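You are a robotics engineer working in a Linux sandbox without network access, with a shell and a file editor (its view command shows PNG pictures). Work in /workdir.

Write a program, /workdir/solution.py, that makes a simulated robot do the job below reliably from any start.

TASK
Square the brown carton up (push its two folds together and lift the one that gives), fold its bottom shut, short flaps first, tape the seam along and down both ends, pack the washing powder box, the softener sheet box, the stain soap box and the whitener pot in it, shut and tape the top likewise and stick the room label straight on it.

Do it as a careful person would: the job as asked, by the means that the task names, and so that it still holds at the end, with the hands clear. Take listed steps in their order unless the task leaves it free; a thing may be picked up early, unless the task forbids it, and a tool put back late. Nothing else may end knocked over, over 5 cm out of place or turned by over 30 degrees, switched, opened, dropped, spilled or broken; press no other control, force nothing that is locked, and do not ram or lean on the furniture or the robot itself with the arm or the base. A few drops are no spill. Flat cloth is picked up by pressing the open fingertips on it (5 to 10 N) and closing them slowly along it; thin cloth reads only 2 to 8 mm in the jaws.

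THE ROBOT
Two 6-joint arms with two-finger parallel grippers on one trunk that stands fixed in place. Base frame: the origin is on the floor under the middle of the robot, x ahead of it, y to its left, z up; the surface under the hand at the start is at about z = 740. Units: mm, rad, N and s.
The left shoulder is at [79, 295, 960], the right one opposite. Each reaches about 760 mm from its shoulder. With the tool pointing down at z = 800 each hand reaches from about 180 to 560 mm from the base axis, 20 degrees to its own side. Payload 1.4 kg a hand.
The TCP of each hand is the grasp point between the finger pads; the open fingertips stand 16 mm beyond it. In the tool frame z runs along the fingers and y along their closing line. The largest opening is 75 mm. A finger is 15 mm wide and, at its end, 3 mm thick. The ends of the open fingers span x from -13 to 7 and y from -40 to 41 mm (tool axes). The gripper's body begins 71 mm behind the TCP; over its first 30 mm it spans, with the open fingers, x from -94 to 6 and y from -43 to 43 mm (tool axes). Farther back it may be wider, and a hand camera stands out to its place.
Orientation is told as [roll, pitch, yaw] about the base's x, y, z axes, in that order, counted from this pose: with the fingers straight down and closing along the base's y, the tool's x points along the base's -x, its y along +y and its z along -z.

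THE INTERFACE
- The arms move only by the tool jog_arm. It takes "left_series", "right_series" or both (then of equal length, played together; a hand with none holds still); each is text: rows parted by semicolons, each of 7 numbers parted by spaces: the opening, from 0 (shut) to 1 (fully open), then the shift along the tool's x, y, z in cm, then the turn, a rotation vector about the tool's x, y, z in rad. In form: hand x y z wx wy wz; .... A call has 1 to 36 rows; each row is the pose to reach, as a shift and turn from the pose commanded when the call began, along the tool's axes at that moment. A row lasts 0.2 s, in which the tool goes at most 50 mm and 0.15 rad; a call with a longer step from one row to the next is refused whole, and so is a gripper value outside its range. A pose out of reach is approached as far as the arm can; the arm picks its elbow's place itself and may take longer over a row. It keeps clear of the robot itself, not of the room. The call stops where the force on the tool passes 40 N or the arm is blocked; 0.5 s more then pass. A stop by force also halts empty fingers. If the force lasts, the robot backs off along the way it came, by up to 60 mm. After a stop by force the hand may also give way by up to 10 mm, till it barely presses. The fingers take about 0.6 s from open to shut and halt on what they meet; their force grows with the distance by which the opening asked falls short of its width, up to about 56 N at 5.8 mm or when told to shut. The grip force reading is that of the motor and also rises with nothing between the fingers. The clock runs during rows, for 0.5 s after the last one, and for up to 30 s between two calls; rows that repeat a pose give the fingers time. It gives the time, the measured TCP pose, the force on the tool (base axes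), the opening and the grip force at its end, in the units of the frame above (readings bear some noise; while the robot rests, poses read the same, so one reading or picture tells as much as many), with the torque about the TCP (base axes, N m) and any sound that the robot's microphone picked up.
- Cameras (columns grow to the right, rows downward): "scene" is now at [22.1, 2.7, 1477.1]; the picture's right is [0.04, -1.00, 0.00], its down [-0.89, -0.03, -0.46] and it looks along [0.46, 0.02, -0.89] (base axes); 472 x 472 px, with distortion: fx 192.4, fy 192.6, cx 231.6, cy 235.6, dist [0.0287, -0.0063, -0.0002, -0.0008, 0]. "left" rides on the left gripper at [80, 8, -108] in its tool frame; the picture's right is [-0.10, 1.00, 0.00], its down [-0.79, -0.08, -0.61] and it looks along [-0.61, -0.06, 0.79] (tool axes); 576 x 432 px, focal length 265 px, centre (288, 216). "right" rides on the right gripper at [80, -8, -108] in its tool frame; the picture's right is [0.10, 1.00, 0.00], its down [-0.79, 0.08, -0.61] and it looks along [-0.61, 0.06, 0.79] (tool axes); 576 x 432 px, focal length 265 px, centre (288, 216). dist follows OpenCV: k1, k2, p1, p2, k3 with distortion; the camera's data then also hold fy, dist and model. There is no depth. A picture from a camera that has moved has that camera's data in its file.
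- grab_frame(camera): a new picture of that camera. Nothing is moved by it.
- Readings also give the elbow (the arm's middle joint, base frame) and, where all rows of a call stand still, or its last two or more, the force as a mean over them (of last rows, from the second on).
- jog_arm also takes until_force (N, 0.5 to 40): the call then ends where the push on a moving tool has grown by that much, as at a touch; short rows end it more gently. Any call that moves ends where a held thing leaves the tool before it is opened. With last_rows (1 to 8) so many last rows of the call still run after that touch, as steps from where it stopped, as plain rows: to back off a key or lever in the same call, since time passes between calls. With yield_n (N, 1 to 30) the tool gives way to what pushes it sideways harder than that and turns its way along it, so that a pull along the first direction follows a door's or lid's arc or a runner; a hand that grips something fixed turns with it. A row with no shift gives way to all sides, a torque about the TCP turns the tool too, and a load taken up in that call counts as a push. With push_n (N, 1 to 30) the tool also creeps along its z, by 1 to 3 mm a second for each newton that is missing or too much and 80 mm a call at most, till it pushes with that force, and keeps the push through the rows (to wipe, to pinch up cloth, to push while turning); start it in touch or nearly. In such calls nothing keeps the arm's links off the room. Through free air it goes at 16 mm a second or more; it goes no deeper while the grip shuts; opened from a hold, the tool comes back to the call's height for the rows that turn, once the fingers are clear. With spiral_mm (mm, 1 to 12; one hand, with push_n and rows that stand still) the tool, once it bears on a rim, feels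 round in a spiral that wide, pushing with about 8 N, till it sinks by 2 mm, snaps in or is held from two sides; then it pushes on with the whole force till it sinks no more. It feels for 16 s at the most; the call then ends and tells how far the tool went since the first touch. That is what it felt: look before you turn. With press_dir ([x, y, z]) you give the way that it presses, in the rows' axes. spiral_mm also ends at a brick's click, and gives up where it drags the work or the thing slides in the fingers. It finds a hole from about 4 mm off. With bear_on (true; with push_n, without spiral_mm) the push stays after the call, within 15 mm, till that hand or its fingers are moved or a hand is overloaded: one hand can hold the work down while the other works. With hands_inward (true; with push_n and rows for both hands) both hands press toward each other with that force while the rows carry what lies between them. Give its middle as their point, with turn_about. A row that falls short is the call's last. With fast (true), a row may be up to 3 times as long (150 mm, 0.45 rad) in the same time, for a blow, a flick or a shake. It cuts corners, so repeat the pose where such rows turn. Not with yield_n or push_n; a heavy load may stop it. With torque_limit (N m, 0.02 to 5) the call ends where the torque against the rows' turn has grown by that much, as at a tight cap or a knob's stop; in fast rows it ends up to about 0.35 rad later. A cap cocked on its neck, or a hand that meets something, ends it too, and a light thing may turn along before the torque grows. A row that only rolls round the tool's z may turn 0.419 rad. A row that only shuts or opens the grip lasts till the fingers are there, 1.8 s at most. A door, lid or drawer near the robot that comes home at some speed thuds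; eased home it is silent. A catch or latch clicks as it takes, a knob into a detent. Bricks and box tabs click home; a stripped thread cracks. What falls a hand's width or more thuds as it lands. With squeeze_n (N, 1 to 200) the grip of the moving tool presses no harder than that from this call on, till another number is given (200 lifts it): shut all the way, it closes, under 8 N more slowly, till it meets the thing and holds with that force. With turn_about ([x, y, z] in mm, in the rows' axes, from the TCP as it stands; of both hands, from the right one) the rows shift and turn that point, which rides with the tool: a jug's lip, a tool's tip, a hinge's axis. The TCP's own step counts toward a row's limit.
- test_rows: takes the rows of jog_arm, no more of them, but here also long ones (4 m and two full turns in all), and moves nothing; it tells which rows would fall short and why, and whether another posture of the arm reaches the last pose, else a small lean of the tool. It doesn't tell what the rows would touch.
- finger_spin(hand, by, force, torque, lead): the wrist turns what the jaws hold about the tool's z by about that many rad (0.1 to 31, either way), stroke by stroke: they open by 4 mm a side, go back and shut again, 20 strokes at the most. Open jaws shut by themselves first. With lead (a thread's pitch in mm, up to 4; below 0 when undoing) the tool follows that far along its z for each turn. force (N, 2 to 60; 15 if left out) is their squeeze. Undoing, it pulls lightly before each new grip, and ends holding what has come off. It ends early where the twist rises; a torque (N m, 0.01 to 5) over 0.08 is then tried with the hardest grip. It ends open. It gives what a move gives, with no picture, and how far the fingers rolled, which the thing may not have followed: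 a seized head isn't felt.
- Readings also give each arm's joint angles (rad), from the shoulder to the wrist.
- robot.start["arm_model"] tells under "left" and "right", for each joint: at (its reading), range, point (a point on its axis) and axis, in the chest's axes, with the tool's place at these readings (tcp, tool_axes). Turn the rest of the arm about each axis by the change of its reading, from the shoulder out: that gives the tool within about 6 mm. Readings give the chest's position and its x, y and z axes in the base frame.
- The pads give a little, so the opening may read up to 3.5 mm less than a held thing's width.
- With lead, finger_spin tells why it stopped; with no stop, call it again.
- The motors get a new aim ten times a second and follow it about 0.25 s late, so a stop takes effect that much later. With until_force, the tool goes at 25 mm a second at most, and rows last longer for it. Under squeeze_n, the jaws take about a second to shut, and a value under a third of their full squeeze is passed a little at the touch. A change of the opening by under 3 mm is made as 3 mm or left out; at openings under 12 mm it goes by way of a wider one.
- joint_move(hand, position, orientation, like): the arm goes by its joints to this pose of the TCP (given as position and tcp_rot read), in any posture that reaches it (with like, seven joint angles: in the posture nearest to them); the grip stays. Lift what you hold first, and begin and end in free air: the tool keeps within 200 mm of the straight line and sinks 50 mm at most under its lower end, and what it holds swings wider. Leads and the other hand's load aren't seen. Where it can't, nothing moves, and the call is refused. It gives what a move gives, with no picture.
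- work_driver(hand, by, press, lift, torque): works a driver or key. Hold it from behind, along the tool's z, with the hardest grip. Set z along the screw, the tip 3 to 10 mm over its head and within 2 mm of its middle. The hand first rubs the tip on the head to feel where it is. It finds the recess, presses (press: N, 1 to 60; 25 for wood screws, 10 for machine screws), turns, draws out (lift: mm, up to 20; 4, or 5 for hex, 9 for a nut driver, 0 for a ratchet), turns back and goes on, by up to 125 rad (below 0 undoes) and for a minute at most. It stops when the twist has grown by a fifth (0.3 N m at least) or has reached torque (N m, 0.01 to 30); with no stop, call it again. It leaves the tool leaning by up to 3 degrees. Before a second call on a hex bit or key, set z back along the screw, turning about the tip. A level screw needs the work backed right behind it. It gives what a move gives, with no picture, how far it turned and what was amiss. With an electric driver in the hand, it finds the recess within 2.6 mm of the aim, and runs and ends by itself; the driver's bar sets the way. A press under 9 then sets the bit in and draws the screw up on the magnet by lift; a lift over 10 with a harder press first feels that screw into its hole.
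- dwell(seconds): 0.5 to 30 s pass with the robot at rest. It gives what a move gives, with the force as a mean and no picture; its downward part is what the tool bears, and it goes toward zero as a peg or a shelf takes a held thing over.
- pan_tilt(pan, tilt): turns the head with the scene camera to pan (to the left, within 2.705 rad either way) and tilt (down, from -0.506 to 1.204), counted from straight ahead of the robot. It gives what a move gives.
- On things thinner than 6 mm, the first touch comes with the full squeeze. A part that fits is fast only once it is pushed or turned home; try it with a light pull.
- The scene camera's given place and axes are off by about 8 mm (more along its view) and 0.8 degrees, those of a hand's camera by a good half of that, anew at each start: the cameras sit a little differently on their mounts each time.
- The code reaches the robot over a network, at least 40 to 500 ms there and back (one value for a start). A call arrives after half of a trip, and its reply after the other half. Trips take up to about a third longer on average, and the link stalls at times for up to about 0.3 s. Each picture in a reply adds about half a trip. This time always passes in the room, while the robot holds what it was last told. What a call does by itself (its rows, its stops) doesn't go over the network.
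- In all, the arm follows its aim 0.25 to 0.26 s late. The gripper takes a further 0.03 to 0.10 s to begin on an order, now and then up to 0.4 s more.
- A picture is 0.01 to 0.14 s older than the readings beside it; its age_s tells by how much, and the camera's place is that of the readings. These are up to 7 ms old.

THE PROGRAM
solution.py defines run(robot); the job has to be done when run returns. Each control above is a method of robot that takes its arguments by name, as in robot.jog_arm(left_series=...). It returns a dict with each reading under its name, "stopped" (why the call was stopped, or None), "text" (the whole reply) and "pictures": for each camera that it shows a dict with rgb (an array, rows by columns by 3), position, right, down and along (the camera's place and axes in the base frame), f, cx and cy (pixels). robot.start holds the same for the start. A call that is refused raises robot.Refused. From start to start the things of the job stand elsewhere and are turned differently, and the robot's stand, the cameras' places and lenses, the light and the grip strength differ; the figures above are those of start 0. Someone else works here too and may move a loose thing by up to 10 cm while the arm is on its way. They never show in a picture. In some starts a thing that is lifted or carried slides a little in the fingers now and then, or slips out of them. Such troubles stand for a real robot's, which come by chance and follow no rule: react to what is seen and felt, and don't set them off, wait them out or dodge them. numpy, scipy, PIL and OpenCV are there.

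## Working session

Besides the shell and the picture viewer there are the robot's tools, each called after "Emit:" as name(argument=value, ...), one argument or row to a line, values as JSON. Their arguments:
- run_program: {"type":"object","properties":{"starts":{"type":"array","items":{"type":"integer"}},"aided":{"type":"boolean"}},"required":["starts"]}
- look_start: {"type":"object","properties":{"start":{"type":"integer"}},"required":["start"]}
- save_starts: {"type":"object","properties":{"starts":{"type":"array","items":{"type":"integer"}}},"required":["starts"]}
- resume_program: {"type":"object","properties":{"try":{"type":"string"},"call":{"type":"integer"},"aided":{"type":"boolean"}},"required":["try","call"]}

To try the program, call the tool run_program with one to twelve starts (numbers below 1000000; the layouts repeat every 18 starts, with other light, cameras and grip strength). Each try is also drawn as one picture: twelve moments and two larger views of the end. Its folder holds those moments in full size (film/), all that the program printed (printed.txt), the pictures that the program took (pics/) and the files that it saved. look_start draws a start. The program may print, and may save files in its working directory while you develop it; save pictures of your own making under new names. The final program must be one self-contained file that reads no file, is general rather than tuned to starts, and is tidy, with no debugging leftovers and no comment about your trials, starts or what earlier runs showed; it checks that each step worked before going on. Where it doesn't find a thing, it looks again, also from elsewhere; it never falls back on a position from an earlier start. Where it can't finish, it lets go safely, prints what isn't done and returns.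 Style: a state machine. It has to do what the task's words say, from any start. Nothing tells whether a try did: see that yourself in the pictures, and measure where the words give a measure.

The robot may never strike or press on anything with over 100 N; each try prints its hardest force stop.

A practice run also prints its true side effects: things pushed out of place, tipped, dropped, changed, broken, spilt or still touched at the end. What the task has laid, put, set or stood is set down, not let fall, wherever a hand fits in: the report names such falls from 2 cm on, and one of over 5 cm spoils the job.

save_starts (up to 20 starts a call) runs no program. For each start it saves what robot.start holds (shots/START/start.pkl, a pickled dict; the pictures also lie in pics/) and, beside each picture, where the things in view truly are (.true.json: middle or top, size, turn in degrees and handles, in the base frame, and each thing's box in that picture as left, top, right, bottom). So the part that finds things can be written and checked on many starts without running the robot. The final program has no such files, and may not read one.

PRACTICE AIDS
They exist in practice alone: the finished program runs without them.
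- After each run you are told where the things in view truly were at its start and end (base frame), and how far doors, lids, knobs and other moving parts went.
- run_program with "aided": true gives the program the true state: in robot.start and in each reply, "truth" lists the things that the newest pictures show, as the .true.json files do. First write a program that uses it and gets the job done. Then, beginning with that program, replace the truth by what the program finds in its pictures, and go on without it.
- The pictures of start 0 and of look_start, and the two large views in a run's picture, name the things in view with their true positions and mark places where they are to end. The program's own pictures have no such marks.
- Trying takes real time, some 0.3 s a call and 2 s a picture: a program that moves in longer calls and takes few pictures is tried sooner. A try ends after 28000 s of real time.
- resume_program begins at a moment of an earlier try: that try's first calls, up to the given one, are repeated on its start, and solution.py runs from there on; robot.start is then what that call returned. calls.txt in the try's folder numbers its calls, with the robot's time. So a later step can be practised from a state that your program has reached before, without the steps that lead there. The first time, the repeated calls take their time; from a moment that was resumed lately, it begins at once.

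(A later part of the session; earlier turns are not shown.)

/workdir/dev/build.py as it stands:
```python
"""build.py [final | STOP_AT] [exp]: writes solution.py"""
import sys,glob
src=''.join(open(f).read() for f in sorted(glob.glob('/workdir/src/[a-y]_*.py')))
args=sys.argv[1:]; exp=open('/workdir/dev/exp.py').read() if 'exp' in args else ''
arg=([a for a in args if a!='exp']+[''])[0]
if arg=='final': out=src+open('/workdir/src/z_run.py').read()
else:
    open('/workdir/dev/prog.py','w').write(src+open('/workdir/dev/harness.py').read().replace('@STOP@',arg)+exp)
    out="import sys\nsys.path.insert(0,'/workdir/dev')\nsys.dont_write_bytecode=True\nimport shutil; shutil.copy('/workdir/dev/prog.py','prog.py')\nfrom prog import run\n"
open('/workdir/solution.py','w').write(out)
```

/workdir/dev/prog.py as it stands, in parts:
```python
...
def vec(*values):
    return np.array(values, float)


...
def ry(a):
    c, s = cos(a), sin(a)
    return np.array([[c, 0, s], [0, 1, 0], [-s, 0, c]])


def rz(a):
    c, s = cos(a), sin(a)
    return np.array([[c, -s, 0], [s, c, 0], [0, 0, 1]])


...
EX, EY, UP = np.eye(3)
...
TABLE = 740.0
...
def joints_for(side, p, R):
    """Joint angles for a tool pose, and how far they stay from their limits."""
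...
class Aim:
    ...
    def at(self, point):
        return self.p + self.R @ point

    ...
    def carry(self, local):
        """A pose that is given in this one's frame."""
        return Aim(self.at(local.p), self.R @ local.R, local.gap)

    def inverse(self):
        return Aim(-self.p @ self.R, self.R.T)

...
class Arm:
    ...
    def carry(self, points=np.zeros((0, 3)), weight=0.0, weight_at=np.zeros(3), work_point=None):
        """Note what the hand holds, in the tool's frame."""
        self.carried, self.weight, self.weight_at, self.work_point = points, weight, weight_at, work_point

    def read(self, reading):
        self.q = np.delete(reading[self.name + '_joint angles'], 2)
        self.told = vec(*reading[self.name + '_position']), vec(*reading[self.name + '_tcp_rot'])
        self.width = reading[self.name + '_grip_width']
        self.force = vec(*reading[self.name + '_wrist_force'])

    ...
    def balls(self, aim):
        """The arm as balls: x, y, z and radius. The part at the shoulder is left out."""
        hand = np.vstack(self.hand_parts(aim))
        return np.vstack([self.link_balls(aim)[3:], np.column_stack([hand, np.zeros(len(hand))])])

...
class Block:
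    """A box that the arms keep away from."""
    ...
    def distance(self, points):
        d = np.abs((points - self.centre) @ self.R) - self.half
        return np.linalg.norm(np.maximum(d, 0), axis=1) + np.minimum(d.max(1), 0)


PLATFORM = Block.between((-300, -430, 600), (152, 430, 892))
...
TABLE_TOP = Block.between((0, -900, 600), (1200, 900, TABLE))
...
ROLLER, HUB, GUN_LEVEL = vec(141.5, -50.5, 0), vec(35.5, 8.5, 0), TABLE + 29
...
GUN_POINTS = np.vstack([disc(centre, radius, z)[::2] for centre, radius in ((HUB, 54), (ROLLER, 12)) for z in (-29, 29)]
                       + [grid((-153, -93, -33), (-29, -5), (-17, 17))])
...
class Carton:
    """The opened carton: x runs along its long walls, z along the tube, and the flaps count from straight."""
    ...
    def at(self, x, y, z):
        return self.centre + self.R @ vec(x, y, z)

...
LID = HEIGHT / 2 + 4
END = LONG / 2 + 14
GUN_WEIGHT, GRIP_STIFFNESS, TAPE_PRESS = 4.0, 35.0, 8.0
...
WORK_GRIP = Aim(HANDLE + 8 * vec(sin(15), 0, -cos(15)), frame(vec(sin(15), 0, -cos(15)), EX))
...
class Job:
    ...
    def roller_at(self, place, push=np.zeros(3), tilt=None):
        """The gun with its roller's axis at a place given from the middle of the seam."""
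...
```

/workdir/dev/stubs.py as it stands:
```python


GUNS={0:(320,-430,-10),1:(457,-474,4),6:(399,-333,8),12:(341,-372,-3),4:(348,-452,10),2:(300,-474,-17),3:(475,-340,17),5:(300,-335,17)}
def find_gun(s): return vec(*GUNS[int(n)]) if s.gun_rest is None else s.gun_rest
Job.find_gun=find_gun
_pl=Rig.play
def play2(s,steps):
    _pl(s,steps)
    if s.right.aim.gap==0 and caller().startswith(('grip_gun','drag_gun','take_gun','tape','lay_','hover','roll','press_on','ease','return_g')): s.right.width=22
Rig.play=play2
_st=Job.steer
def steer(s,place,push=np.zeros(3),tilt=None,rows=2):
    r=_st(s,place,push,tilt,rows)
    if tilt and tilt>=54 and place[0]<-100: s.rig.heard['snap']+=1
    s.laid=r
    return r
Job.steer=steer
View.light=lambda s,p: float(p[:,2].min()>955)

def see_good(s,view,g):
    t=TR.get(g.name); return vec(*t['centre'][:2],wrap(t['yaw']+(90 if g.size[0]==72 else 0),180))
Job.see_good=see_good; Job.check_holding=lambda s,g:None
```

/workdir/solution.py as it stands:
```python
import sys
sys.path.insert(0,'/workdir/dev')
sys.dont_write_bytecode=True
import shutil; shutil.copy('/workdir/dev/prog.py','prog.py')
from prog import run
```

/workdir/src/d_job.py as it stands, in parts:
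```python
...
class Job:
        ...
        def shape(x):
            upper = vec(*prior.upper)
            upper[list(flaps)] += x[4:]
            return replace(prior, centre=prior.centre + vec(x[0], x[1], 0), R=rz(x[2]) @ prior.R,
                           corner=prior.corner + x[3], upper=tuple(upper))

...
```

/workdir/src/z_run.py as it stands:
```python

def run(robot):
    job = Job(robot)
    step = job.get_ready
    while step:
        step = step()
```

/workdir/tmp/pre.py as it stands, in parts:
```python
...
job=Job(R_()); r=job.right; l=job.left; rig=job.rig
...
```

```bash
cd /workdir && cat dev/harness.py && python dev/build.py && FROM=bend_near_flap_out python dev/dry2.py 4 2>&1 | cut -c1-200 | head -120
```

```text
# ================================================================ practice harness
import glob, os, pickle, sys, time, traceback
np.set_printoptions(precision=1, suppress=True, linewidth=220)
DRY = bool(os.environ.get('DRY'))
STOP_AT = os.environ.get('STOP_AT') or '@STOP@'
LOG = None
def log(*a):
    print(*a, file=LOG, flush=True)
class Dev:
    loud = not os.environ.get('FROM')
    n = 0; truth = []; pics = 0; job = None; clock = 0; reply = None; step = ''; data = []
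def T(name):
    for t in Dev.truth:
        if t['name'] in (name, 'brown carton ' + name): return t
def carton_text():
    o = []; head = ''
    for t in Dev.truth:
        n = t['name']
        if n.startswith('brown carton ') and 'now' in t:
            k = ''.join(w[0] if w != 'bottom' else 'B' for w in n.split()[2:]); v = t['now']
            if k == 'bw': k, v = 'lw', 180 - v
            if k == 'rw': k = 'lw'
            if abs(v) > 2.5 and not any(x.startswith(k + '=') for x in o): o.append('%s=%d' % (k, v))
    f, b, l, r = T('brown carton'), T('back wall'), T('left wall'), T('right wall')
    if f and b: head = 'mid(%d,%d,%d)' % tuple((vec(*f['centre']) + vec(*b['centre'])) / 2)
    elif l and r: head = 'mid(%d,%d,%d)' % tuple((vec(*l['centre']) + vec(*r['centre'])) / 2)
    else: head = ' '.join('%s(%d,%d,%d)' % (k, *t['centre']) for k, t in zip('FBLR', (f, b, l, r)) if t)
    if f: head += ' y%d t%d' % (f['yaw'], f['tilt'])
    return head + ' ' + ' '.join(sorted(o))
def true_gun(model):
    t = T('red tape gun')
    if not t or 'handles' not in t: return None
    from scipy.optimize import least_squares
    c, h = vec(*t['centre']), vec(*t['handles'][0])
    def f(w):
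        R = from_rotvec(w) @ model.R
        return np.r_[c + R @ vec(-93, -17.5, 0) - h, 2 * (np.degrees(np.arccos(np.clip(R[2, 2], -1, 1))) - t['tilt']), w * 3]
    return Aim(c, from_rotvec(least_squares(f, np.zeros(3)).x) @ model.R)
def ints(v): return str(np.round(v).astype(int).tolist()).replace(' ', '')
def pushed(arm, point):
    places, axes, p, R = chain(arm.side, arm.q + arm.offset); now = Aim(p, R)
    tau = STIFFNESS * (joints_for(arm.side, *arm.sent)[0] - arm.q - arm.friction * arm.way) - (axes * np.cross(now.at(arm.weight_at) - places, arm.weight * UP)).sum(1) / 1000
    J = np.cross(axes, now.at(point) - places) / 1000; w = 1 / (STIFFNESS * arm.friction)
    return np.linalg.lstsq(np.vstack([J * w[:, None], np.eye(3) / 10]), np.r_[tau * w, 0, 0, 0], rcond=None)[0]
def gun_text():
    job = Dev.job; arm = job.right; g = arm.now().carry(job.hold); t = true_gun(g); C = job.carton; a = arm.aim.carry(job.hold)
    loc = lambda p: (p - C.centre) @ C.R - LID * UP
    s = 'G%s b%.0f roll%.0f f%s' % (ints(job.roller_now()), np.degrees(np.arctan2(-g.R[2, 0], g.R[2, 1])), -np.degrees(np.arcsin((t or g).R[2, 2])), ints(pushed(arm, job.hold.at(ROLLER)) @ C.R))
    if t: s += ' true%s' % ints(loc(t.at(ROLLER)))
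    return s
def caller():
    for f in traceback.extract_stack()[::-1]:
        if f.name in vars(Job) and f.name not in ('steer',) and not f.name.startswith('_'): return '%s:%d' % (f.name[:9], f.lineno)
_call = Rig.call
def call(self, control, **a):
    r = _call(self, control, **a); Dev.n += 1
    if 'truth' in r: Dev.truth = r['truth']
    if 'left_position' in r: Dev.reply = {k: v for k, v in r.items() if k not in ('pictures', 'truth')}; Dev.clock = r.get('clock', 0)
    extra = [l[:140] for l in r['text'].split('\n') if not l.startswith(('stops so far', 'clock', 'left_', 'right_', 'left joints', 'right joints', 'chest', 'head'))]
    if control == 'jog_arm' and not DRY: Dev.pending = True
    Dev.last = control, [h for h in self.arms if h + '_series' in a], extra
    if control != 'jog_arm' and control != 'grab_frame' and not DRY: log(Dev.n, caller(), control, a.get('camera', ''), carton_text() if control == 'dwell' else '')
    elif extra and not DRY: log('  #', Dev.n, extra)
    return r
Rig.call = call
_play = Rig.play
def play(self, steps):
    if DRY: dry_check(self, steps)
    try: _play(self, steps)
    finally:
        if not DRY:
            for h in steps[0]:
                a = self.arms[h]; Dev.data.append((Dev.n, caller(), h, joints_for(a.side, *a.sent)[0], a.q.copy(), a.way.copy(), a.friction.copy(), a.aim.load.copy(), a.weight, a.force.copy(), len(steps)))
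        if not DRY and not caller().startswith(('calibrate', 'park', 'stand_bac')):
            o = []
            for h in steps[0]:
                arm = self.arms[h]; n, a = arm.now(), arm.aim
                o.append('%s%s e%s r%.0f w%.0f F%.0f' % (h[0], np.round(n.at(TIP)).astype(int).tolist(), np.round(n.at(TIP) - a.at(TIP)).astype(int).tolist(), np.degrees(norm(to_rotvec(n.R @ a.R.T))), arm.width, norm(arm.force)))
            if Dev.job.hold is not None and 'right' in steps[0]: o[-1 if list(steps[0])[-1] == 'right' else 0] = gun_text()
            log(Dev.n, caller(), *[x.replace(', ', ',') for x in o], carton_text())
Rig.play = play
def dry_check(rig, steps):
    job = Dev.job; o = []
    for h in steps[0]:
        arm = rig.arms[h]; m = [joints_for(arm.side, s[h].p, s[h].R)[1] for s in steps]; r = [min((b.distance(B[:, :3]) - B[:, 3]).min() for b in rig.fixed) for B in (arm.balls(s[h]) for s in steps)]
        if min(m) < .06: i = int(np.argmin(m)); o.append('%s ik %.2f@%d/%d %s' % (h[0], min(m), i, len(m), np.round(joints_for(arm.side, steps[i][h].p, steps[i][h].R)[0], 2).tolist()))
        if min(r) < 10: o.append('%s room %d' % (h[0], min(r)))
        if job.carton and os.environ.get('BOX'):
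            r = [min((b.distance(B[:, :3]) - B[:, 3]).min() for b in job.carton.panels()[6:]) for B in (arm.balls(s[h]) for s in steps)]
            if min(r) < 10: o.append('%s box %d' % (h[0], min(r)))
    cur = {h: a.aim for h, a in rig.arms.items()}
    aa = min(ball_gap(*(rig.arms[h].balls({**cur, **s}[h]) for h in cur)) for s in steps[::2] + steps[-1:])
    if aa < 55: o.append('arms %d' % aa)
    if o and Dev.loud: print('   ', caller(), '; '.join(o))
_snap = Rig.snap
def snap(self, camera):
    v = _snap(self, camera)
    if not DRY:
        w = copy.copy(v); w.rgb = v.rgb.astype(np.uint8)
        pickle.dump((w, Dev.truth, {h: a.now() for h, a in self.arms.items()}, Dev.job.carton, Dev.job.hold), open('view_%03d_%s.pkl' % (Dev.n, camera), 'wb'))
    return v
Rig.snap = snap
_plan = Rig.plan
def plan(self, goals, blocks):
    r = _plan(self, goals, blocks)
    if r[0] < 0: (print if DRY else log)('    plan', caller(), list(goals), 'spare %.0f' % r[0])
    return r
Rig.plan = plan
_fit = fit_outlines
def fit_outlines(scene, guess, *a, **k):
    if DRY: return Fit(np.array(guess, float), 100, 100)
    f = _fit(scene, guess, *a, **k); Dev.pics += 1; ims = []
    for view, faces, _ in scene(f.x)[:3]:
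        im = cv2.resize(view.rgb[..., ::-1].astype(np.uint8), None, fx=2, fy=2, interpolation=cv2.INTER_CUBIC); P = view.project(np.vstack(faces)) * 2 + .5
        for q in faces: cv2.polylines(im, [np.int32((view.project(q) * 2 + .5) * 8)], True, (0, 255, 0), 1, cv2.LINE_AA, 3)
        c = np.clip((P.min(0) + P.max(0)) / 2, 0, im.shape[1::-1]); r = int(np.clip(np.ptp(P, axis=0).max() / 2 + 40, 110, 500))
        ims.append(cv2.resize(cv2.getRectSubPix(im, (2 * r, 2 * r), tuple(map(float, c))), (400, 400), interpolation=cv2.INTER_AREA))
    cv2.imwrite('fit_%03d_%02d_%s.jpg' % (Dev.n, Dev.pics, caller().split(':')[0]), np.hstack(ims))
    log('   fit', caller(), f.x[:33], f.matched, '/', f.expected, carton_text()); return f
_see = Job.see_carton
def see_carton(self, *a, **k):
    c, f = _see(self, *a, **k)
    if not DRY: log('   seen', c.centre, 'yaw %.1f corner %.1f' % (heading(c.R[:, 1]) - 90, c.corner), ints(c.upper), goods_text() if self.packed else '')
    return c, f
Job.see_carton = see_carton
def goods_text(): return ' '.join('%s%s%s' % (t['name'][:4], ints(vec(*t['centre'])), 'y%dt%d' % (t['yaw'], t.get('tilt', 0))) for t in Dev.truth if t['name'] in [g.name for g in GOODS])
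_sg = Job.see_good
def see_good(self, view, good):
    x = _sg(self, view, good); t = T(good.name); log('   good', good.name[:4], x, t and (t['centre'], t['yaw'])); return x
Job.see_good = see_good
def signature(r): return np.r_[r['clock'], r['left_joint angles'], r['right_joint angles']]
def run(robot):
    global LOG
    LOG = open('log.txt', 'w'); job = Dev.job = Job(robot); name = 'get_ready'; Dev.truth = robot.start.get('truth', [])
    if robot.start.get('clock', 0) > 1:
        sig = signature(robot.start); found = []
        for f in glob.glob('/workdir/runs/*/ck_*.sig'):
            s = np.loadtxt(f); found.append((abs(s - sig)[1:].max() + abs(s - sig)[0] / 100, -os.path.getmtime(f), f))
        d, _, f = min(found); print('resume', f[14:], round(d, 3))
        name, Dev.n, state, rig = pickle.load(open(f[:-4] + '.pkl', 'rb')); rig['robot'] = robot
        job.rig.__dict__.update(rig); state = {k: v for k, v in state.items() if k in vars(job)}; job.__dict__.update(state); [(a.read(robot.start), a.__dict__.setdefault('extra', np.zeros(3)), a.__dict__.setdefault('work_point', None)) for a in job.rig.arms.values()]; job.left, job.right = job.rig.left, job.rig.right
        if isinstance(job.rig.heard, list): job.rig.heard = Counter(); name = {'tape_seam': 'tape_far_end'}.get(name, name)
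    step = getattr(job, name); t0 = time.time(); marks = []
    while step and step.__name__ != STOP_AT:
        Dev.loud |= step.__name__ == os.environ.get('FROM')
        log('==', Dev.n, step.__name__, 'clock %.0f' % Dev.clock); marks.append('%s@%d' % (step.__name__, Dev.n))
        try: step = job.advance(step) if hasattr(job, 'advance') else step()
        except Trouble as t: print('TROUBLE', Dev.n, step.__name__, t, carton_text()); log('TROUBLE', t); break
        if step and Dev.reply and not DRY:
            f = 'ck_%03d_%s' % (Dev.n, step.__name__); np.savetxt(f + '.sig', signature(Dev.reply))
            pickle.dump((step.__name__, Dev.n, {k: v for k, v in vars(job).items() if k not in ('rig', 'left', 'right', 'brace')}, {k: v for k, v in vars(job.rig).items() if k != 'robot'}), open(f + '.pkl', 'wb'))
    if not DRY: pickle.dump(Dev.data, open('data.pkl', 'wb'))
    print(' '.join(marks), 'end@%d' % Dev.n, 'clock %.0f real %.0f' % (Dev.clock, time.time() - t0), carton_text())
    plan take_uppe:1229 ['right'] spare -2
    plan bend_near:1692 ['left'] spare -0
    bend_near:1692 l ik 0.05@20/22 [0.83, 0.66, 1.01, 1.49, 1.4, -0.74]
    pack:1816 l ik -0.03@28/30 [0.95, 0.72, 0.69, 1.57, 2.11, 0.85]
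    pack:1818 l ik 0.02@0/6 [0.93, 0.75, 0.73, 1.52, 2.07, 0.84]
    pack:1826 l ik -0.03@10/11 [0.95, 0.72, 0.69, 1.57, 2.11, 0.85]
    look_into:1712 l ik -0.01@0/7 [0.95, 0.68, 0.73, 1.55, 2.04, 0.79]
    pack:1816 l ik 0.04@31/33 [0.95, 0.69, 0.78, 1.5, 2.11, 0.85]
    pack:1826 l ik 0.04@9/10 [0.95, 0.69, 0.78, 1.5, 2.11, 0.85]
    look_into:1712 l ik 0.05@0/6 [0.94, 0.65, 0.82, 1.49, 2.02, 0.77]
    shut_top:1834 r ik 0.03@25/27 [0.31, 1.06, 0.39, 1.39, 0.64, -1.03]
    leave_cre:1340 arms 26
    shut_top:1846 arms 44
    shut_top:1847 arms 47
    shut_top:1847 arms 40
    shut_top:1847 arms 32
    shut_top:1847 arms 28
    shut_top:1847 arms 26
    shut_top:1847 arms 30
    shut_top:1850 arms 39
    shut_top:1847 arms 51
    shut_top:1847 arms 42
    shut_top:1847 arms 39
    tape_far_:1572 l room 7
    tape_far_:1572 l room 0
    press_on:1517 l room 0
    press_on:1518 l room 0
    roll:1532 l room 0
    roll:1532 l room 0
    roll:1532 l room 0
    roll:1532 l room 0
    ease:1524 l room 0
    tape_seam:1591 l room 0; arms 47
    hover:1511 r ik 0.05@1/2 [1.51, -0.94, 3.01, -0.34, 1.72, -0.94]
    hover:1511 r ik -0.03@1/2 [1.52, -0.87, 3.08, -0.49, 1.73, -0.93]
    press_on:1517 r ik -0.03@0/2 [1.49, -0.87, 3.08, -0.49, 1.7, -0.94]
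    press_on:1518 r ik -0.02@0/3 [1.44, -0.87, 3.07, -0.48, 1.66, -0.95]
    roll:1532 r ik -0.06@1/2 [1.43, -0.81, 3.11, -0.57, 1.65, -0.95]
    roll:1532 r ik -0.09@1/2 [1.43, -0.72, 3.15, -0.7, 1.65, -0.95]
    roll:1532 r ik -0.13@1/2 [1.43, -0.6, 3.18, -0.86, 1.65, -0.95]
TROUBLE 469 tape_near_end the right hand cannot reach [146. -27. 940.]  
get_ready@0 calibrate@5 place_flat@39 open_carton@48 stand_up@74 square_up@81 fold_short_flaps@91 fold_long_flaps@125 take_gun@138 tape_far_end@156 tape_seam@175 tape_near_end@201 lay_gun_down@218 tip
```

```bash
cd /workdir && python dev/build.py shut_top
```

```text
(no output)
```

Emit:
resume_program(
  try="096_start4",
  call=267,
  aided=true,
)

```text
start 4: the program ran to its end; ended at 616 s after 65 calls; force stops 0; side effects: none; picture: runs/097_start4/film.png
truly, at the start (base frame, mm): brown carton middle [338.0, -48.0, 742.0], turned -110.0 degrees; washing powder box middle [328.0, 229.0, 760.0], turned 9.0 degrees; brown carton inside top [299.0, -34.0, 818.0], turned -110.0 degrees; softener sheet box middle [315.0, 313.0, 757.0], turned 9.0 degrees; stain soap box middle [259.0, 397.0, 757.0], turned 9.0 degrees; whitener pot middle [344.0, 410.0, 764.0], turned 9.0 degrees; room label middle [580.0, -457.0, 815.0], turned -79.0 degrees; brown carton left wall middle [350.0, -15.0, 748.0], turned to 2.0 degrees (shut 90.0, open 0.0); brown carton back wall middle [287.0, -189.0, 751.0], turned to 178.0 degrees (shut 90.0, open 0.0); brown carton front bottom flap middle [257.0, -19.0, 742.0], turned to 0.0 degrees (shut 90.0, open 0.0); brown carton left bottom flap middle [273.0, 13.0, 748.0], turned to 0.0 degrees (shut 90.0, open 0.0); brown carton front top flap middle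 [419.0, -78.0, 742.0], turned to 0.0 degrees (shut 90.0, open 0.0); brown carton left top flap middle [428.0, -43.0, 748.0], turned to 0.0 degrees (shut 90.0, open 0.0); brown carton back bottom flap middle [206.0, -160.0, 751.0], turned to 0.0 degrees (shut 90.0, open 0.0); brown carton back top flap middle [368.0, -219.0, 751.0], turned to 0.0 degrees (shut 90.0, open 0.0); goods tray middle [315.0, 316.0, 746.0], turned 9.0 degrees
truly, at the end (base frame, mm): brown carton middle [390.0, 43.0, 790.0], turned -2.0 degrees; washing powder box middle [399.0, 2.0, 763.0], turned -3.0 degrees; brown carton inside top [388.0, -34.0, 748.0], turned -2.0 degrees; softener sheet box middle [400.0, -68.0, 759.0], turned -2.0 degrees; stain soap box middle [259.0, 397.0, 757.0], turned 9.0 degrees; whitener pot middle [344.0, 410.0, 764.0], turned 9.0 degrees; room label middle [580.0, -457.0, 815.0], turned -79.0 degrees; goods tray middle [315.0, 316.0, 746.0], turned 9.0 degrees; red tape gun middle [345.0, -448.0, 769.0], turned 47.0 degrees; brown carton front top flap middle [390.0, 42.0, 876.0], turned to 0.3 degrees (shut 90.0, open 0.0); brown carton back top flap middle [388.0, -111.0, 876.0], turned to 0.9 degrees (shut 90.0, open 0.0); brown carton front bottom flap middle [389.0, 4.0, 742.0], turned to 90.2 degrees (shut 90.0, open 0.0); brown carton left top flap middle [245.0, -30.0, 855.0], turned to -57.8 degrees (shut 90.0, open 0.0); brown carton left wall middle [277.0, -31.0, 790.0], turned to 89.0 degrees (shut 90.0, open 0.0); label feeder middle [606.0, -452.0, 777.0], turned -79.0 degrees
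truly, parts that move: brown carton left wall turns from 90 (shut) to 0 (open) degrees: 2 at the start, 2 to 89 on the way, 89 at the end; brown carton back wall turns from 90 (shut) to 0 (open) degrees: 178 at the start, 91 to 178 on the way, 91 at the end; brown carton front bottom flap turns from 90 (shut) to 0 (open) degrees: 0 at the start, 0 to 90.3 on the way, 90.2 at the end; brown carton left bottom flap turns from 90 (shut) to 0 (open) degrees: 0 at the start, 0 to 90 on the way, 89.9 at the end; brown carton front top flap turns from 90 (shut) to 0 (open) degrees: 0 at the start, 0 to 0.3 on the way, 0.3 at the end; brown carton left top flap turns from 90 (shut) to 0 (open) degrees: 0 at the start, -102.9 to 0.6 on the way, -57.8 at the end; brown carton back bottom flap turns from 90 (shut) to 0 (open) degrees: 0 at the start, 0 to 90.4 on the way, 90.2 at the end; brown carton back top flap turns from 90 (shut) to 0 (open) degrees: 0 at the start, 0 to 0.9 on the way, 0.9 at the end
resume 096_start4/ck_267_bend_near_flap_out.sig 0.002
TROUBLE 332 pack the stain soap box is not where it was F(390,43,790) L(277,-31,790) y-2 t90 fBf=90 ltf=-57 lw=89
bend_near_flap_out@267 pack@284 pack@309 pack@330 end@332 clock 616 real 199 F(390,43,790) L(277,-31,790) y-2 t90 fBf=90 ltf=-57 lw=89
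```

```bash
cd /workdir && cut -c1-210 runs/097_start4/log.txt; ls runs/097_start4/ | tr '\n' ' '
```

```text
== 267 bend_near_flap_out clock 0
268 bend_near:1692 l[313,13,946] e[-2,0,1] r0 w1 F11 mid(390,-36,790) y-1 t90 fBf=90 lw=89 rBf=90
269 bend_near:1693 l[305,19,890] e[-5,6,-6] r2 w1 F10 mid(390,-36,790) y-1 t90 fBf=90 lw=89 rBf=90
270 bend_near:1696 l[287,15,893] e[-2,0,-4] r1 w1 F10 r[505,-10,887] e[0,0,0] r1 w3 F11 mid(390,-36,790) y-2 t90 fBf=90 lw=89 rBf=90
271 bend_near:1696 l[271,17,892] e[0,2,-5] r1 w1 F13 r[506,-11,887] e[1,-1,0] r1 w3 F4 mid(390,-35,790) y-2 t90 fBf=90 ltf=-8 lw=89 rBf=90
272 bend_near:1696 l[259,16,889] e[5,2,-4] r1 w1 F12 r[506,-11,887] e[2,-2,0] r1 w3 F2 mid(389,-35,790) y-2 t90 fBf=90 ltf=-19 lw=89 rBf=90
273 bend_near:1696 l[241,15,880] e[2,1,-3] r1 w1 F10 r[505,-11,887] e[2,-2,0] r1 w3 F9 mid(389,-35,790) y-2 t90 fBf=90 ltf=-40 lw=89 rBf=90
274 bend_near:1696 l[230,15,867] e[1,0,-1] r0 w1 F9 r[505,-11,887] e[2,-3,0] r0 w3 F11 mid(389,-35,790) y-2 t90 fBf=90 ltf=-57 lw=89 rBf=90
275 bend_near:1696 l[224,16,849] e[-1,0,1] r0 w1 F6 r[504,-10,887] e[1,-3,0] r1 w3 F8 mid(389,-35,790) y-2 t90 fBf=90 ltf=-76 lw=89 rBf=90
276 bend_near:1696 l[224,17,827] e[-2,1,-1] r1 w1 F7 r[503,-10,887] e[0,-3,0] r1 w3 F5 mid(389,-35,790) y-2 t90 fBf=90 ltf=-100 lw=89 rBf=90
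277 bend_near:1697 dwell  mid(389,-35,790) y-2 t90 fBf=90 ltf=-102 lw=89 rBf=90
278 bend_near:1698 l[260,15,946] e[0,-1,1] r1 w1 F9 mid(389,-35,790) y-2 t90 fBf=90 ltf=-57 lw=89 rBf=90
279 let_go_of:1251 r[501,-9,885] e[-2,1,-1] r0 w30 F3 mid(389,-35,790) y-2 t90 fBf=90 ltf=-57 lw=89 rBf=90 rtf=-2
280 let_go_of:1252 r[510,-74,925] e[7,-2,-5] r1 w30 F3 mid(389,-35,790) y-2 t90 bBf=90 ltf=-57 lw=89 rBf=90 rtf=-2
282 look_into:1712 l[295,-10,1022] e[0,-1,-1] r1 w75 F4 mid(389,-35,790) y-2 t90 bBf=90 fBf=90 ltf=-57 lw=89 rtf=-2
  # 283 ['taken']
  # 284 ['taken']
   fit see_carto:1216 [  6.4   6.4   1.3   0.  -10.7] 60 / 107 mid(389,-35,790) y-2 t90 bBf=90 fBf=90 lBf=90 ltf=-57 lw=89 rtf=-2
   seen [394.3 -24.  792. ] yaw -0.4 corner 90.0 [-66,0,0,0] 
== 284 pack clock 528
  # 287 ['taken']
   fit see_good:1730 [330.2 234.4   8.8] 20 / 28 F(391,42,790) y-2 t90 
   good wash [330.2 234.4   8.8] ([328.0, 229.0, 760.0], 9.0)
   fit see_good:1730 [315.5 318.9   9.2] 20 / 28 F(391,42,790) y-2 t90 
   good soft [315.5 318.9   9.2] ([315.0, 313.0, 757.0], 9.0)
   fit see_good:1730 [258.5 401.  -81.4] 20 / 28 F(391,42,790) y-2 t90 
   good stai [258.5 401.  -81.4] ([259.0, 397.0, 757.0], 9.0)
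   fit see_good:1730 [342.7 413.4  -2.2] 74 / 88 F(391,42,790) y-2 t90 
   good whit [342.7 413.4  -2.2] ([344.0, 410.0, 764.0], 9.0)
288 pick_good:1776 l[324,234,855] e[-1,0,1] r0 w75 F6 F(391,42,790) L(277,-32,790) y-2 t90 fBf=90 lBf=90 ltf=-57 lw=89 rBf=90 rtf=-2
  # 289 ['taken']
   fit see_good:1730 [324.1 241.2   9.1] 82 / 132 F(391,42,790) R(501,-39,790) y-2 t90 fBf=90 lBf=90 ltf=-57 lw=89 rBf=90 rtf=-2
   good wash [324.1 241.2   9.1] ([328.0, 229.0, 760.0], 9.0)
290 pick_good:1783 l[317,244,794] e[-7,3,-1] r2 w75 F4 F(391,42,790) R(501,-39,790) y-2 t90 bBf=90 fBf=90 lBf=90 ltf=-57 lw=89 rBf=90
291 pick_good:1784 l[322,242,785] e[-2,1,0] r1 w75 F3 F(391,42,790) R(501,-39,790) y-2 t90 bBf=90 fBf=90 lBf=90 ltf=-57 lw=89 rBf=90
292 pick_good:1784 l[320,242,759] e[-6,2,-1] r1 w75 F4 F(391,42,790) R(501,-39,790) y-2 t90 bBf=90 fBf=90 lBf=90 ltf=-57 lw=89 rBf=90
293 pick_good:1784 l[328,241,761] e[0,1,0] r0 w75 F6 F(391,42,790) R(501,-39,790) y-2 t90 bBf=90 fBf=90 lBf=90 ltf=-57 lw=89 rBf=90
294 pick_good:1784 l[322,239,758] e[-4,0,-1] r1 w75 F6 F(391,42,790) R(501,-39,790) y-2 t90 bBf=90 fBf=90 lBf=90 ltf=-57 lw=89 rBf=90
295 pick_good:1785 l[323,239,759] e[-3,-1,-1] r1 w51 F5 F(391,42,790) R(501,-39,790) y-2 t90 bBf=90 fBf=90 lBf=90 ltf=-57 lw=89 rBf=90
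296 pick_good:1793 l[325,239,830] e[-1,-1,0] r1 w51 F5 F(391,42,790) R(501,-39,790) y-2 t90 fBf=90 lBf=90 ltf=-57 lw=89 rBf=90 rtf=-2
297 pack:1816 l[357,-10,1008] e[-2,-1,1] r1 w51 F14 mid(389,-35,790) y-2 t90 fBf=90 lBf=90 ltf=-57 lw=89 rtf=-2
298 pack:1818 l[401,-7,869] e[1,3,1] r1 w51 F14 mid(389,-35,790) y-2 t90 bBf=90 fBf=90 ltf=-57 lw=89 rBf=90 rtf=-2
299 pack:1819 l[402,5,831] e[-2,3,-6] r1 w51 F13 mid(389,-35,790) y-2 t90 bBf=90 fBf=90 lBf=90 lw=89 rBf=90 rtf=-2
300 pack:1819 l[401,14,806] e[-5,5,-10] r2 w51 F15 mid(389,-35,790) y-2 t90 bBf=90 fBf=90 lBf=90 lw=89 rBf=90 rtf=-2
301 pack:1819 l[406,9,815] e[-2,2,-5] r1 w51 F10 mid(389,-35,790) y-2 t90 bBf=90 fBf=90 lBf=90 lw=89 rBf=90 rtf=-2
302 pack:1820 l[406,9,796] e[0,0,1] r0 w51 F2 mid(389,-35,790) y-2 t90 bBf=90 fBf=90 lBf=90 lw=89 rBf=90 rtf=-2
303 pack:1820 l[405,10,782] e[0,0,2] r0 w51 F1 mid(389,-35,790) y-2 t90 bBf=90 fBf=90 lBf=90 lw=89 rBf=90 rtf=-2
304 pack:1820 l[403,11,768] e[-2,1,-5] r1 w51 F3 mid(389,-35,790) y-2 t90 bBf=90 fBf=90 lBf=90 lw=89 rBf=90 rtf=-2
305 pack:1825 l[404,10,772] e[1,-1,4] r0 w61 F6 mid(389,-35,790) y-2 t90 bBf=90 fBf=90 lBf=89 lw=89 rBf=90 rtf=-2
306 pack:1826 l[358,-14,1002] e[-1,-5,-4] r1 w61 F4 mid(389,-34,790) y-2 t90 fBf=90 lBf=89 ltf=-57 lw=89 rtf=-2
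307 look_into:1712 l[302,-3,1020] e[1,0,-3] r1 w75 F11 mid(389,-34,790) y-2 t90 bBf=90 fBf=90 lBf=89 ltf=-57 lw=89 rtf=-2
  # 308 ['taken']
  # 309 ['taken']
   fit see_carto:1216 [-0.3 -0.3 -0.4  0.   0.4] 59 / 109 mid(389,-34,790) y-2 t90 bBf=90 fBf=90 lBf=89 ltf=-57 lw=89 rtf=-2
   seen [394.  -24.3 792. ] yaw -0.8 corner 90.0 [-65,0,0,0] wash[399,2,763]y-3t0 soft[315,313,757]y9t0 whit[344,410,764]y9t0
== 309 pack clock 574
310 pick_good:1776 l[309,318,849] e[-2,0,0] r0 w75 F6 mid(389,-34,790) y-2 t90 fBf=90 lBf=89 ltf=-57 lw=89 rBf=90 rtf=-2
  # 311 ['taken']
   fit see_good:1730 [302.3 324.5   9. ] 96 / 132 F(390,42,790) R(501,-38,790) y-2 t90 bBf=90 fBf=90 lBf=89 ltf=-57 lw=89 rBf=90
   good soft [302.3 324.5   9. ] ([315.0, 313.0, 757.0], 9.0)
312 pick_good:1783 l[294,324,789] e[-8,-1,0] r2 w72 F3 F(390,42,790) R(501,-38,790) y-2 t90 bBf=90 fBf=90 lBf=89 ltf=-57 lw=89 rBf=90
313 pick_good:1784 l[301,324,779] e[-2,0,0] r1 w72 F4 F(390,42,790) R(501,-38,790) y-2 t90 bBf=90 fBf=90 lBf=89 ltf=-57 lw=89 rBf=90
314 pick_good:1784 l[297,324,753] e[-6,-1,-1] r1 w72 F3 F(390,42,790) R(501,-38,790) y-2 t90 bBf=90 fBf=90 lBf=89 ltf=-57 lw=89 rBf=90
315 pick_good:1784 l[307,325,755] e[0,0,0] r0 w72 F6 F(390,42,790) R(501,-38,790) y-2 t90 bBf=90 fBf=90 lBf=89 ltf=-57 lw=89 rBf=90
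316 pick_good:1784 l[300,324,753] e[-3,0,-1] r1 w72 F7 F(390,42,790) R(501,-38,790) y-2 t90 bBf=90 fBf=90 lBf=89 ltf=-57 lw=89 rBf=90
317 pick_good:1785 l[301,324,753] e[-2,-1,-1] r1 w49 F4 F(390,42,790) R(501,-38,790) y-2 t90 bBf=90 fBf=90 lBf=89 ltf=-57 lw=89 rBf=90
318 pick_good:1793 l[305,324,825] e[1,0,1] r1 w49 F4 F(390,42,790) R(501,-38,790) y-2 t90 bBf=90 fBf=90 lBf=89 ltf=-57 lw=89 rBf=90
319 pack:1816 l[360,-38,1002] e[-1,0,2] r1 w49 F12 mid(389,-34,790) y-2 t90 bBf=90 fBf=90 lBf=89 ltf=-57 lw=89
320 pack:1818 l[401,-35,863] e[0,3,0] r1 w49 F12 mid(389,-34,790) y-2 t90 bBf=90 fBf=90 lBf=89 ltf=-57 lw=89 rBf=90
321 pack:1819 l[402,-47,832] e[-2,2,1] r0 w49 F11 mid(389,-34,790) y-2 t90 bBf=90 fBf=90 lBf=89 ltf=-57 lw=89 rBf=90
322 pack:1819 l[403,-59,807] e[-2,1,2] r0 w49 F12 mid(389,-34,790) y-2 t90 bBf=90 fBf=90 lBf=89 ltf=-57 lw=89 rBf=90
323 pack:1820 l[405,-60,786] e[-1,-1,4] r0 w49 F2 mid(389,-34,790) y-2 t90 bBf=90 fBf=90 lBf=89 ltf=-57 lw=89 rBf=90
324 pack:1820 l[404,-59,771] e[-1,-1,3] r0 w49 F4 mid(389,-34,790) y-2 t90 bBf=90 fBf=90 lBf=89 ltf=-57 lw=89 rBf=90
325 pack:1820 l[402,-56,761] e[-3,2,1] r1 w49 F6 mid(389,-34,790) y-2 t90 bBf=90 fBf=90 lBf=89 ltf=-57 lw=89 rBf=89
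326 pack:1825 l[402,-56,760] e[0,0,-1] r0 w59 F5 mid(389,-34,790) y-2 t90 bBf=90 fBf=90 lBf=89 ltf=-57 lw=89 rBf=89
327 pack:1826 l[359,-41,997] e[-2,-3,-3] r1 w59 F3 mid(389,-34,790) y-2 t90 bBf=90 fBf=90 lBf=89 ltf=-57 lw=89
328 look_into:1712 l[300,-4,1024] e[-1,0,1] r0 w75 F12 mid(389,-34,790) y-2 t90 bBf=90 fBf=90 lBf=89 ltf=-57 lw=89
  # 329 ['taken']
  # 330 ['taken']
   fit see_carto:1216 [-0.9  1.6 -0.   0.  -0. ] 42 / 102 mid(389,-34,790) y-2 t90 bBf=90 fBf=90 lBf=89 ltf=-57 lw=89 rtf=-2
   seen [393.1 -22.8 792. ] yaw -0.9 corner 90.0 [-65,0,0,0] wash[399,2,763]y-3t0 soft[400,-68,759]y-2t3 whit[344,410,764]y9t0
== 330 pack clock 609
331 pick_good:1776 l[257,406,850] e[0,0,1] r0 w75 F6 F(390,43,790) L(277,-31,790) y-2 t90 fBf=90 ltf=-57 lw=89
  # 332 ['taken']
   good stai None ([259.0, 397.0, 757.0], 9.0)
TROUBLE the stain soap box is not where it was
calls.txt ck_284_pack.pkl ck_284_pack.sig ck_309_pack.pkl ck_309_pack.sig ck_330_pack.pkl ck_330_pack.sig data.pkl film film.png fit_284_01_see_carto.jpg fit_287_02_see_good.jpg fit_287_03_see_good.jpg fit_287_04_see_good.jpg fit_287_05_see_good.jpg fit_289_06_see_good.jpg fit_309_07_see_carto.jpg fit_311_08_see_good.jpg fit_330_09_see_carto.jpg log.txt pics printed.txt prog.py solution.py view_283_left.pkl view_284_scene.pkl view_287_scene.pkl view_289_left.pkl view_308_left.pkl view_309_scene.pkl view_311_left.pkl view_329_left.pkl view_330_scene.pkl view_332_left.pkl 
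```

```bash
cd /workdir && cat dev/mont.py dev/off.py; ls runs/097_start4/pics | tail -12; python - <<'E'
import cv2,numpy as np,glob
r='/workdir/runs/097_start4/'
a=cv2.imread(r+'fit_284_01_see_carto.jpg'); b=np.hstack([cv2.imread(r+f) for f in('fit_289_06_see_good.jpg','fit_311_08_see_good.jpg')])
fs=sorted(glob.glob(r+'pics/*left.png'))[-2:]
c=np.hstack([cv2.resize(cv2.imread(f),(576,432)) for f in fs])
W=1200
pad=lambda i:np.pad(i,((0,0),(0,max(0,W-i.shape[1])),(0,0)))[:,:W]
cv2.imwrite('/workdir/tmp/m.jpg',np.vstack([pad(a),pad(b),pad(c)]))
E
```

```text
import sys,cv2,numpy as np,glob,os
# usage: mont.py out cols scale files...
out,cols,sc=sys.argv[1],int(sys.argv[2]),float(sys.argv[3])
ims=[]
for f in sys.argv[4:]:
    im=cv2.imread(f)
    if 'right' in os.path.basename(f) or 'left' in os.path.basename(f): im=im[::-1,::-1].copy()
    im=cv2.resize(im,None,fx=sc,fy=sc,interpolation=cv2.INTER_CUBIC if sc>1 else cv2.INTER_AREA)
    cv2.putText(im,os.path.basename(f)[:-4],(4,16),0,0.55,(0,255,255),2)
    ims.append(im)
H=max(i.shape[0] for i in ims);W=max(i.shape[1] for i in ims)
rows=(len(ims)+cols-1)//cols
g=np.zeros((rows*H,cols*W,3),np.uint8)
for k,i in enumerate(ims): g[k//cols*H:k//cols*H+i.shape[0],k%cols*W:k%cols*W+i.shape[1]]=i
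cv2.imwrite(out,g)
import os,sys,glob,pickle; sys.dont_write_bytecode=True; sys.path.insert(0,'/workdir/dev')
import prog; from prog import *
fit_outlines=prog._fit
def load(f):
    f=glob.glob('/workdir/runs/'+f)[0]
    v,truth,arms,carton,hold=pickle.load(open(f,'rb')); v.rgb=v.rgb.astype(np.float32); v.shares={}
    v.truth={t['name']:t for t in truth}; v.arms,v.carton,v.hold,v.file=arms,carton,hold,f
    return v
def draw(v,faces,z=2,size=400,pad=30):
    im=cv2.resize(v.rgb[...,::-1].astype(np.uint8),None,fx=z,fy=z,interpolation=cv2.INTER_CUBIC); P=(v.project(np.vstack(faces))+.5)*z-.5
    for q in faces: cv2.polylines(im,[np.int32(((v.project(q)+.5)*z-.5)*8)],True,(0,255,0),1,cv2.LINE_AA,3)
    P=np.clip(P,0,im.shape[1::-1]); c=(P.min(0)+P.max(0))/2; r=int(np.ptp(P,axis=0).max()/2+pad)
    return cv2.resize(cv2.getRectSubPix(im,(2*r,2*r),tuple(map(float,c))),(size,size),interpolation=cv2.INTER_AREA)
def sheet(ims,cols=3,f='/workdir/tmp/m.jpg'):
    ims=list(ims)+[np.zeros_like(ims[0])]*(-len(ims)%cols)
    cv2.imwrite(f,np.vstack([np.hstack(ims[i:i+cols]) for i in range(0,len(ims),cols)]))
def true_pose(v):
    Dev.truth=list(v.truth.values()); return true_gun(v.arms['right'].carry(v.hold))
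def true_box(v):
    f=v.truth['brown carton']; R=rz(f['yaw']+180 if abs(f['yaw'])>90 else f['yaw'])
    c=vec(*f['centre']); c=c+R@EY*76.6*(-1 if (c-v.carton.centre)@R[:,1]>0 else 1)
    return replace(v.carton,centre=c,R=R)
356_left.json
356_left.png
357_scene.json
357_scene.png
359_left.json
359_left.png
378_left.json
378_left.png
379_scene.json
379_scene.png
381_left.json
381_left.png
```

View /workdir/tmp/m.jpg

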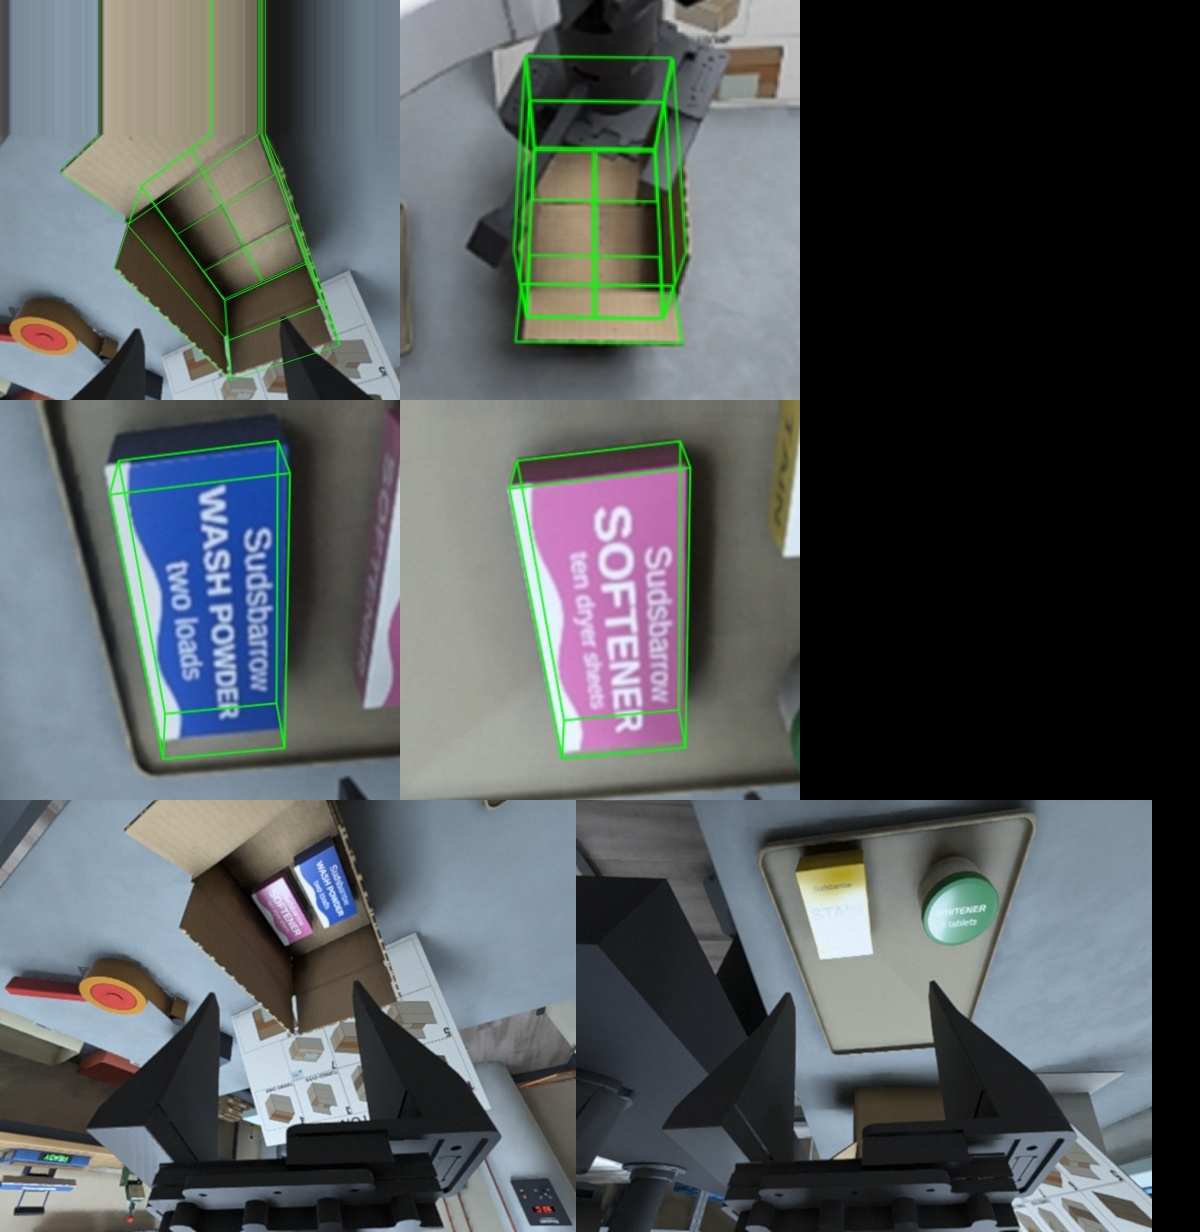

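```bash
cd /workdir && cat tmp/pre.py tmp/lay.py | cut -c1-260 | head -40; cat > tmp/s1.py <<'E'
exec(open('/workdir/tmp/pre.py').read())
job.hold=hold=WORK_GRIP.inverse(); r.carry(hold.p + GUN_POINTS @ hold.R.T, GUN_WEIGHT, hold.at(20 * EX), hold.at(ROLLER))
r.width=22
def board(x): return Block(vec(x,-60,740)+ry(40)@vec(40,0,160),ry(40),vec(40,270,170))
def rm(arm,a,b): B=arm.balls(a); return (b.distance(B[:,:3])-B[:,3]).min()
for psi in (0,-10,-20,-30):
  for cx in (390,405,420):
    o=[]
    for cy in (-60,-35,-10,15):
        job.carton=Carton(vec(cx,cy,TABLE+LID),rz(psi))
        near=[job.roller_at(vec(-END,0,z),8*EX) for z in (-13,-54)]+[job.roller_at(vec(-END-18,0,-40),tilt=60),job.roller_at(vec(-END,0,-54),8*EX,55)]
        far=[job.roller_at(vec(END+d,0,z)) for d,z in ((24,-20),(18,-50),(0,-54),(0,-13),(-20,12))]
        o.append('%5.2f p%3d | %5.2f b%3d t%3d'%(min(joints_for(-1,a.p,a.R)[1] for a in near),min(rm(r,a,PLATFORM) for a in near),min(joints_for(-1,a.p,a.R)[1] for a in far),min(rm(r,a,board(540)) for a in far),min(rm(r,a,TABLE_TOP) for a in far+near)))
    print(psi,cx,'  ||  '.join(o))
E
python tmp/s1.py
```

```text
import os,sys; os.environ['DRY']='1'; sys.dont_write_bytecode=True; sys.path.insert(0,'/workdir/dev')
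from prog import *
import pickle
st=pickle.load(open('/workdir/shots/0/start.pkl','rb'))
class R_: start=st
job=Job(R_()); r=job.right; l=job.left; rig=job.rig
BOARD=Block(vec(550,-60,740)+ry(40)@vec(40,0,160),ry(40),vec(40,270,170))
def ik(arm,a): return joints_for(arm.side,a.p,a.R)[1]
def clr(arm,a,blocks):
    B=arm.balls(a); return min((b.distance(B[:,:3])-B[:,3]).min() for b in blocks)
import json,glob
LAY={}
for n in range(18):
    LAY[n]={t['name']:t for f in glob.glob(f'/workdir/shots/{n}/pics/*true.json') for t in json.load(open(f))['things']}
0 390 -0.20 p 13 |  0.30 b 17 t 38  ||  -0.15 p 13 |  0.33 b 17 t 38  ||  -0.08 p 13 |  0.37 b 17 t 38  ||   0.01 p 13 |  0.40 b 17 t 38
0 405 -0.20 p 13 |  0.30 b  5 t 38  ||  -0.15 p 13 |  0.33 b  5 t 38  ||  -0.07 p 13 |  0.36 b  5 t 38  ||   0.01 p 13 |  0.39 b  5 t 38
0 420 -0.19 p 13 |  0.29 b -5 t 38  ||  -0.14 p 13 |  0.32 b -5 t 38  ||  -0.06 p 13 |  0.34 b -5 t 38  ||   0.02 p 13 |  0.30 b -5 t 38
-10 390 -0.05 p  7 |  0.39 b 16 t 38  ||   0.04 p  7 |  0.44 b 16 t 38  ||   0.14 p  7 |  0.48 b 16 t 38  ||   0.23 p  7 |  0.52 b 16 t 38
-10 405 -0.05 p 13 |  0.39 b  4 t 38  ||   0.04 p 13 |  0.43 b  4 t 38  ||   0.13 p 13 |  0.47 b  4 t 38  ||   0.23 p 13 |  0.51 b  4 t 38
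-10 420 -0.05 p 13 |  0.39 b -6 t 38  ||   0.04 p 13 |  0.43 b -6 t 38  ||   0.14 p 13 |  0.47 b -6 t 38  ||   0.23 p 13 |  0.51 b -6 t 38
-20 390  0.18 p  5 |  0.51 b 21 t 38  ||   0.28 p  5 |  0.56 b 21 t 38  ||   0.38 p  5 |  0.61 b 21 t 38  ||   0.45 p  5 |  0.66 b 21 t 38
-20 405  0.18 p  7 |  0.51 b  9 t 38  ||   0.28 p  7 |  0.55 b  9 t 38  ||   0.38 p  7 |  0.60 b  9 t 38  ||   0.44 p  7 |  0.65 b  9 t 38
-20 420  0.18 p 13 |  0.50 b -1 t 38  ||   0.28 p 13 |  0.55 b -1 t 38  ||   0.38 p 13 |  0.59 b -1 t 38  ||   0.43 p 13 |  0.64 b -1 t 38
-30 390  0.39 p -1 |  0.64 b 30 t 38  ||   0.48 p -1 |  0.70 b 30 t 38  ||   0.54 p -1 |  0.75 b 30 t 38  ||   0.59 p -1 |  0.81 b 30 t 38
-30 405  0.40 p  7 |  0.64 b 18 t 38  ||   0.48 p  7 |  0.69 b 18 t 38  ||   0.53 p  7 |  0.75 b 18 t 38  ||   0.58 p  7 |  0.80 b 18 t 38
-30 420  0.41 p  8 |  0.63 b  7 t 38  ||   0.48 p  8 |  0.69 b  7 t 38  ||   0.52 p  8 |  0.74 b  7 t 38  ||   0.57 p  8 |  0.79 b  7 t 38
```

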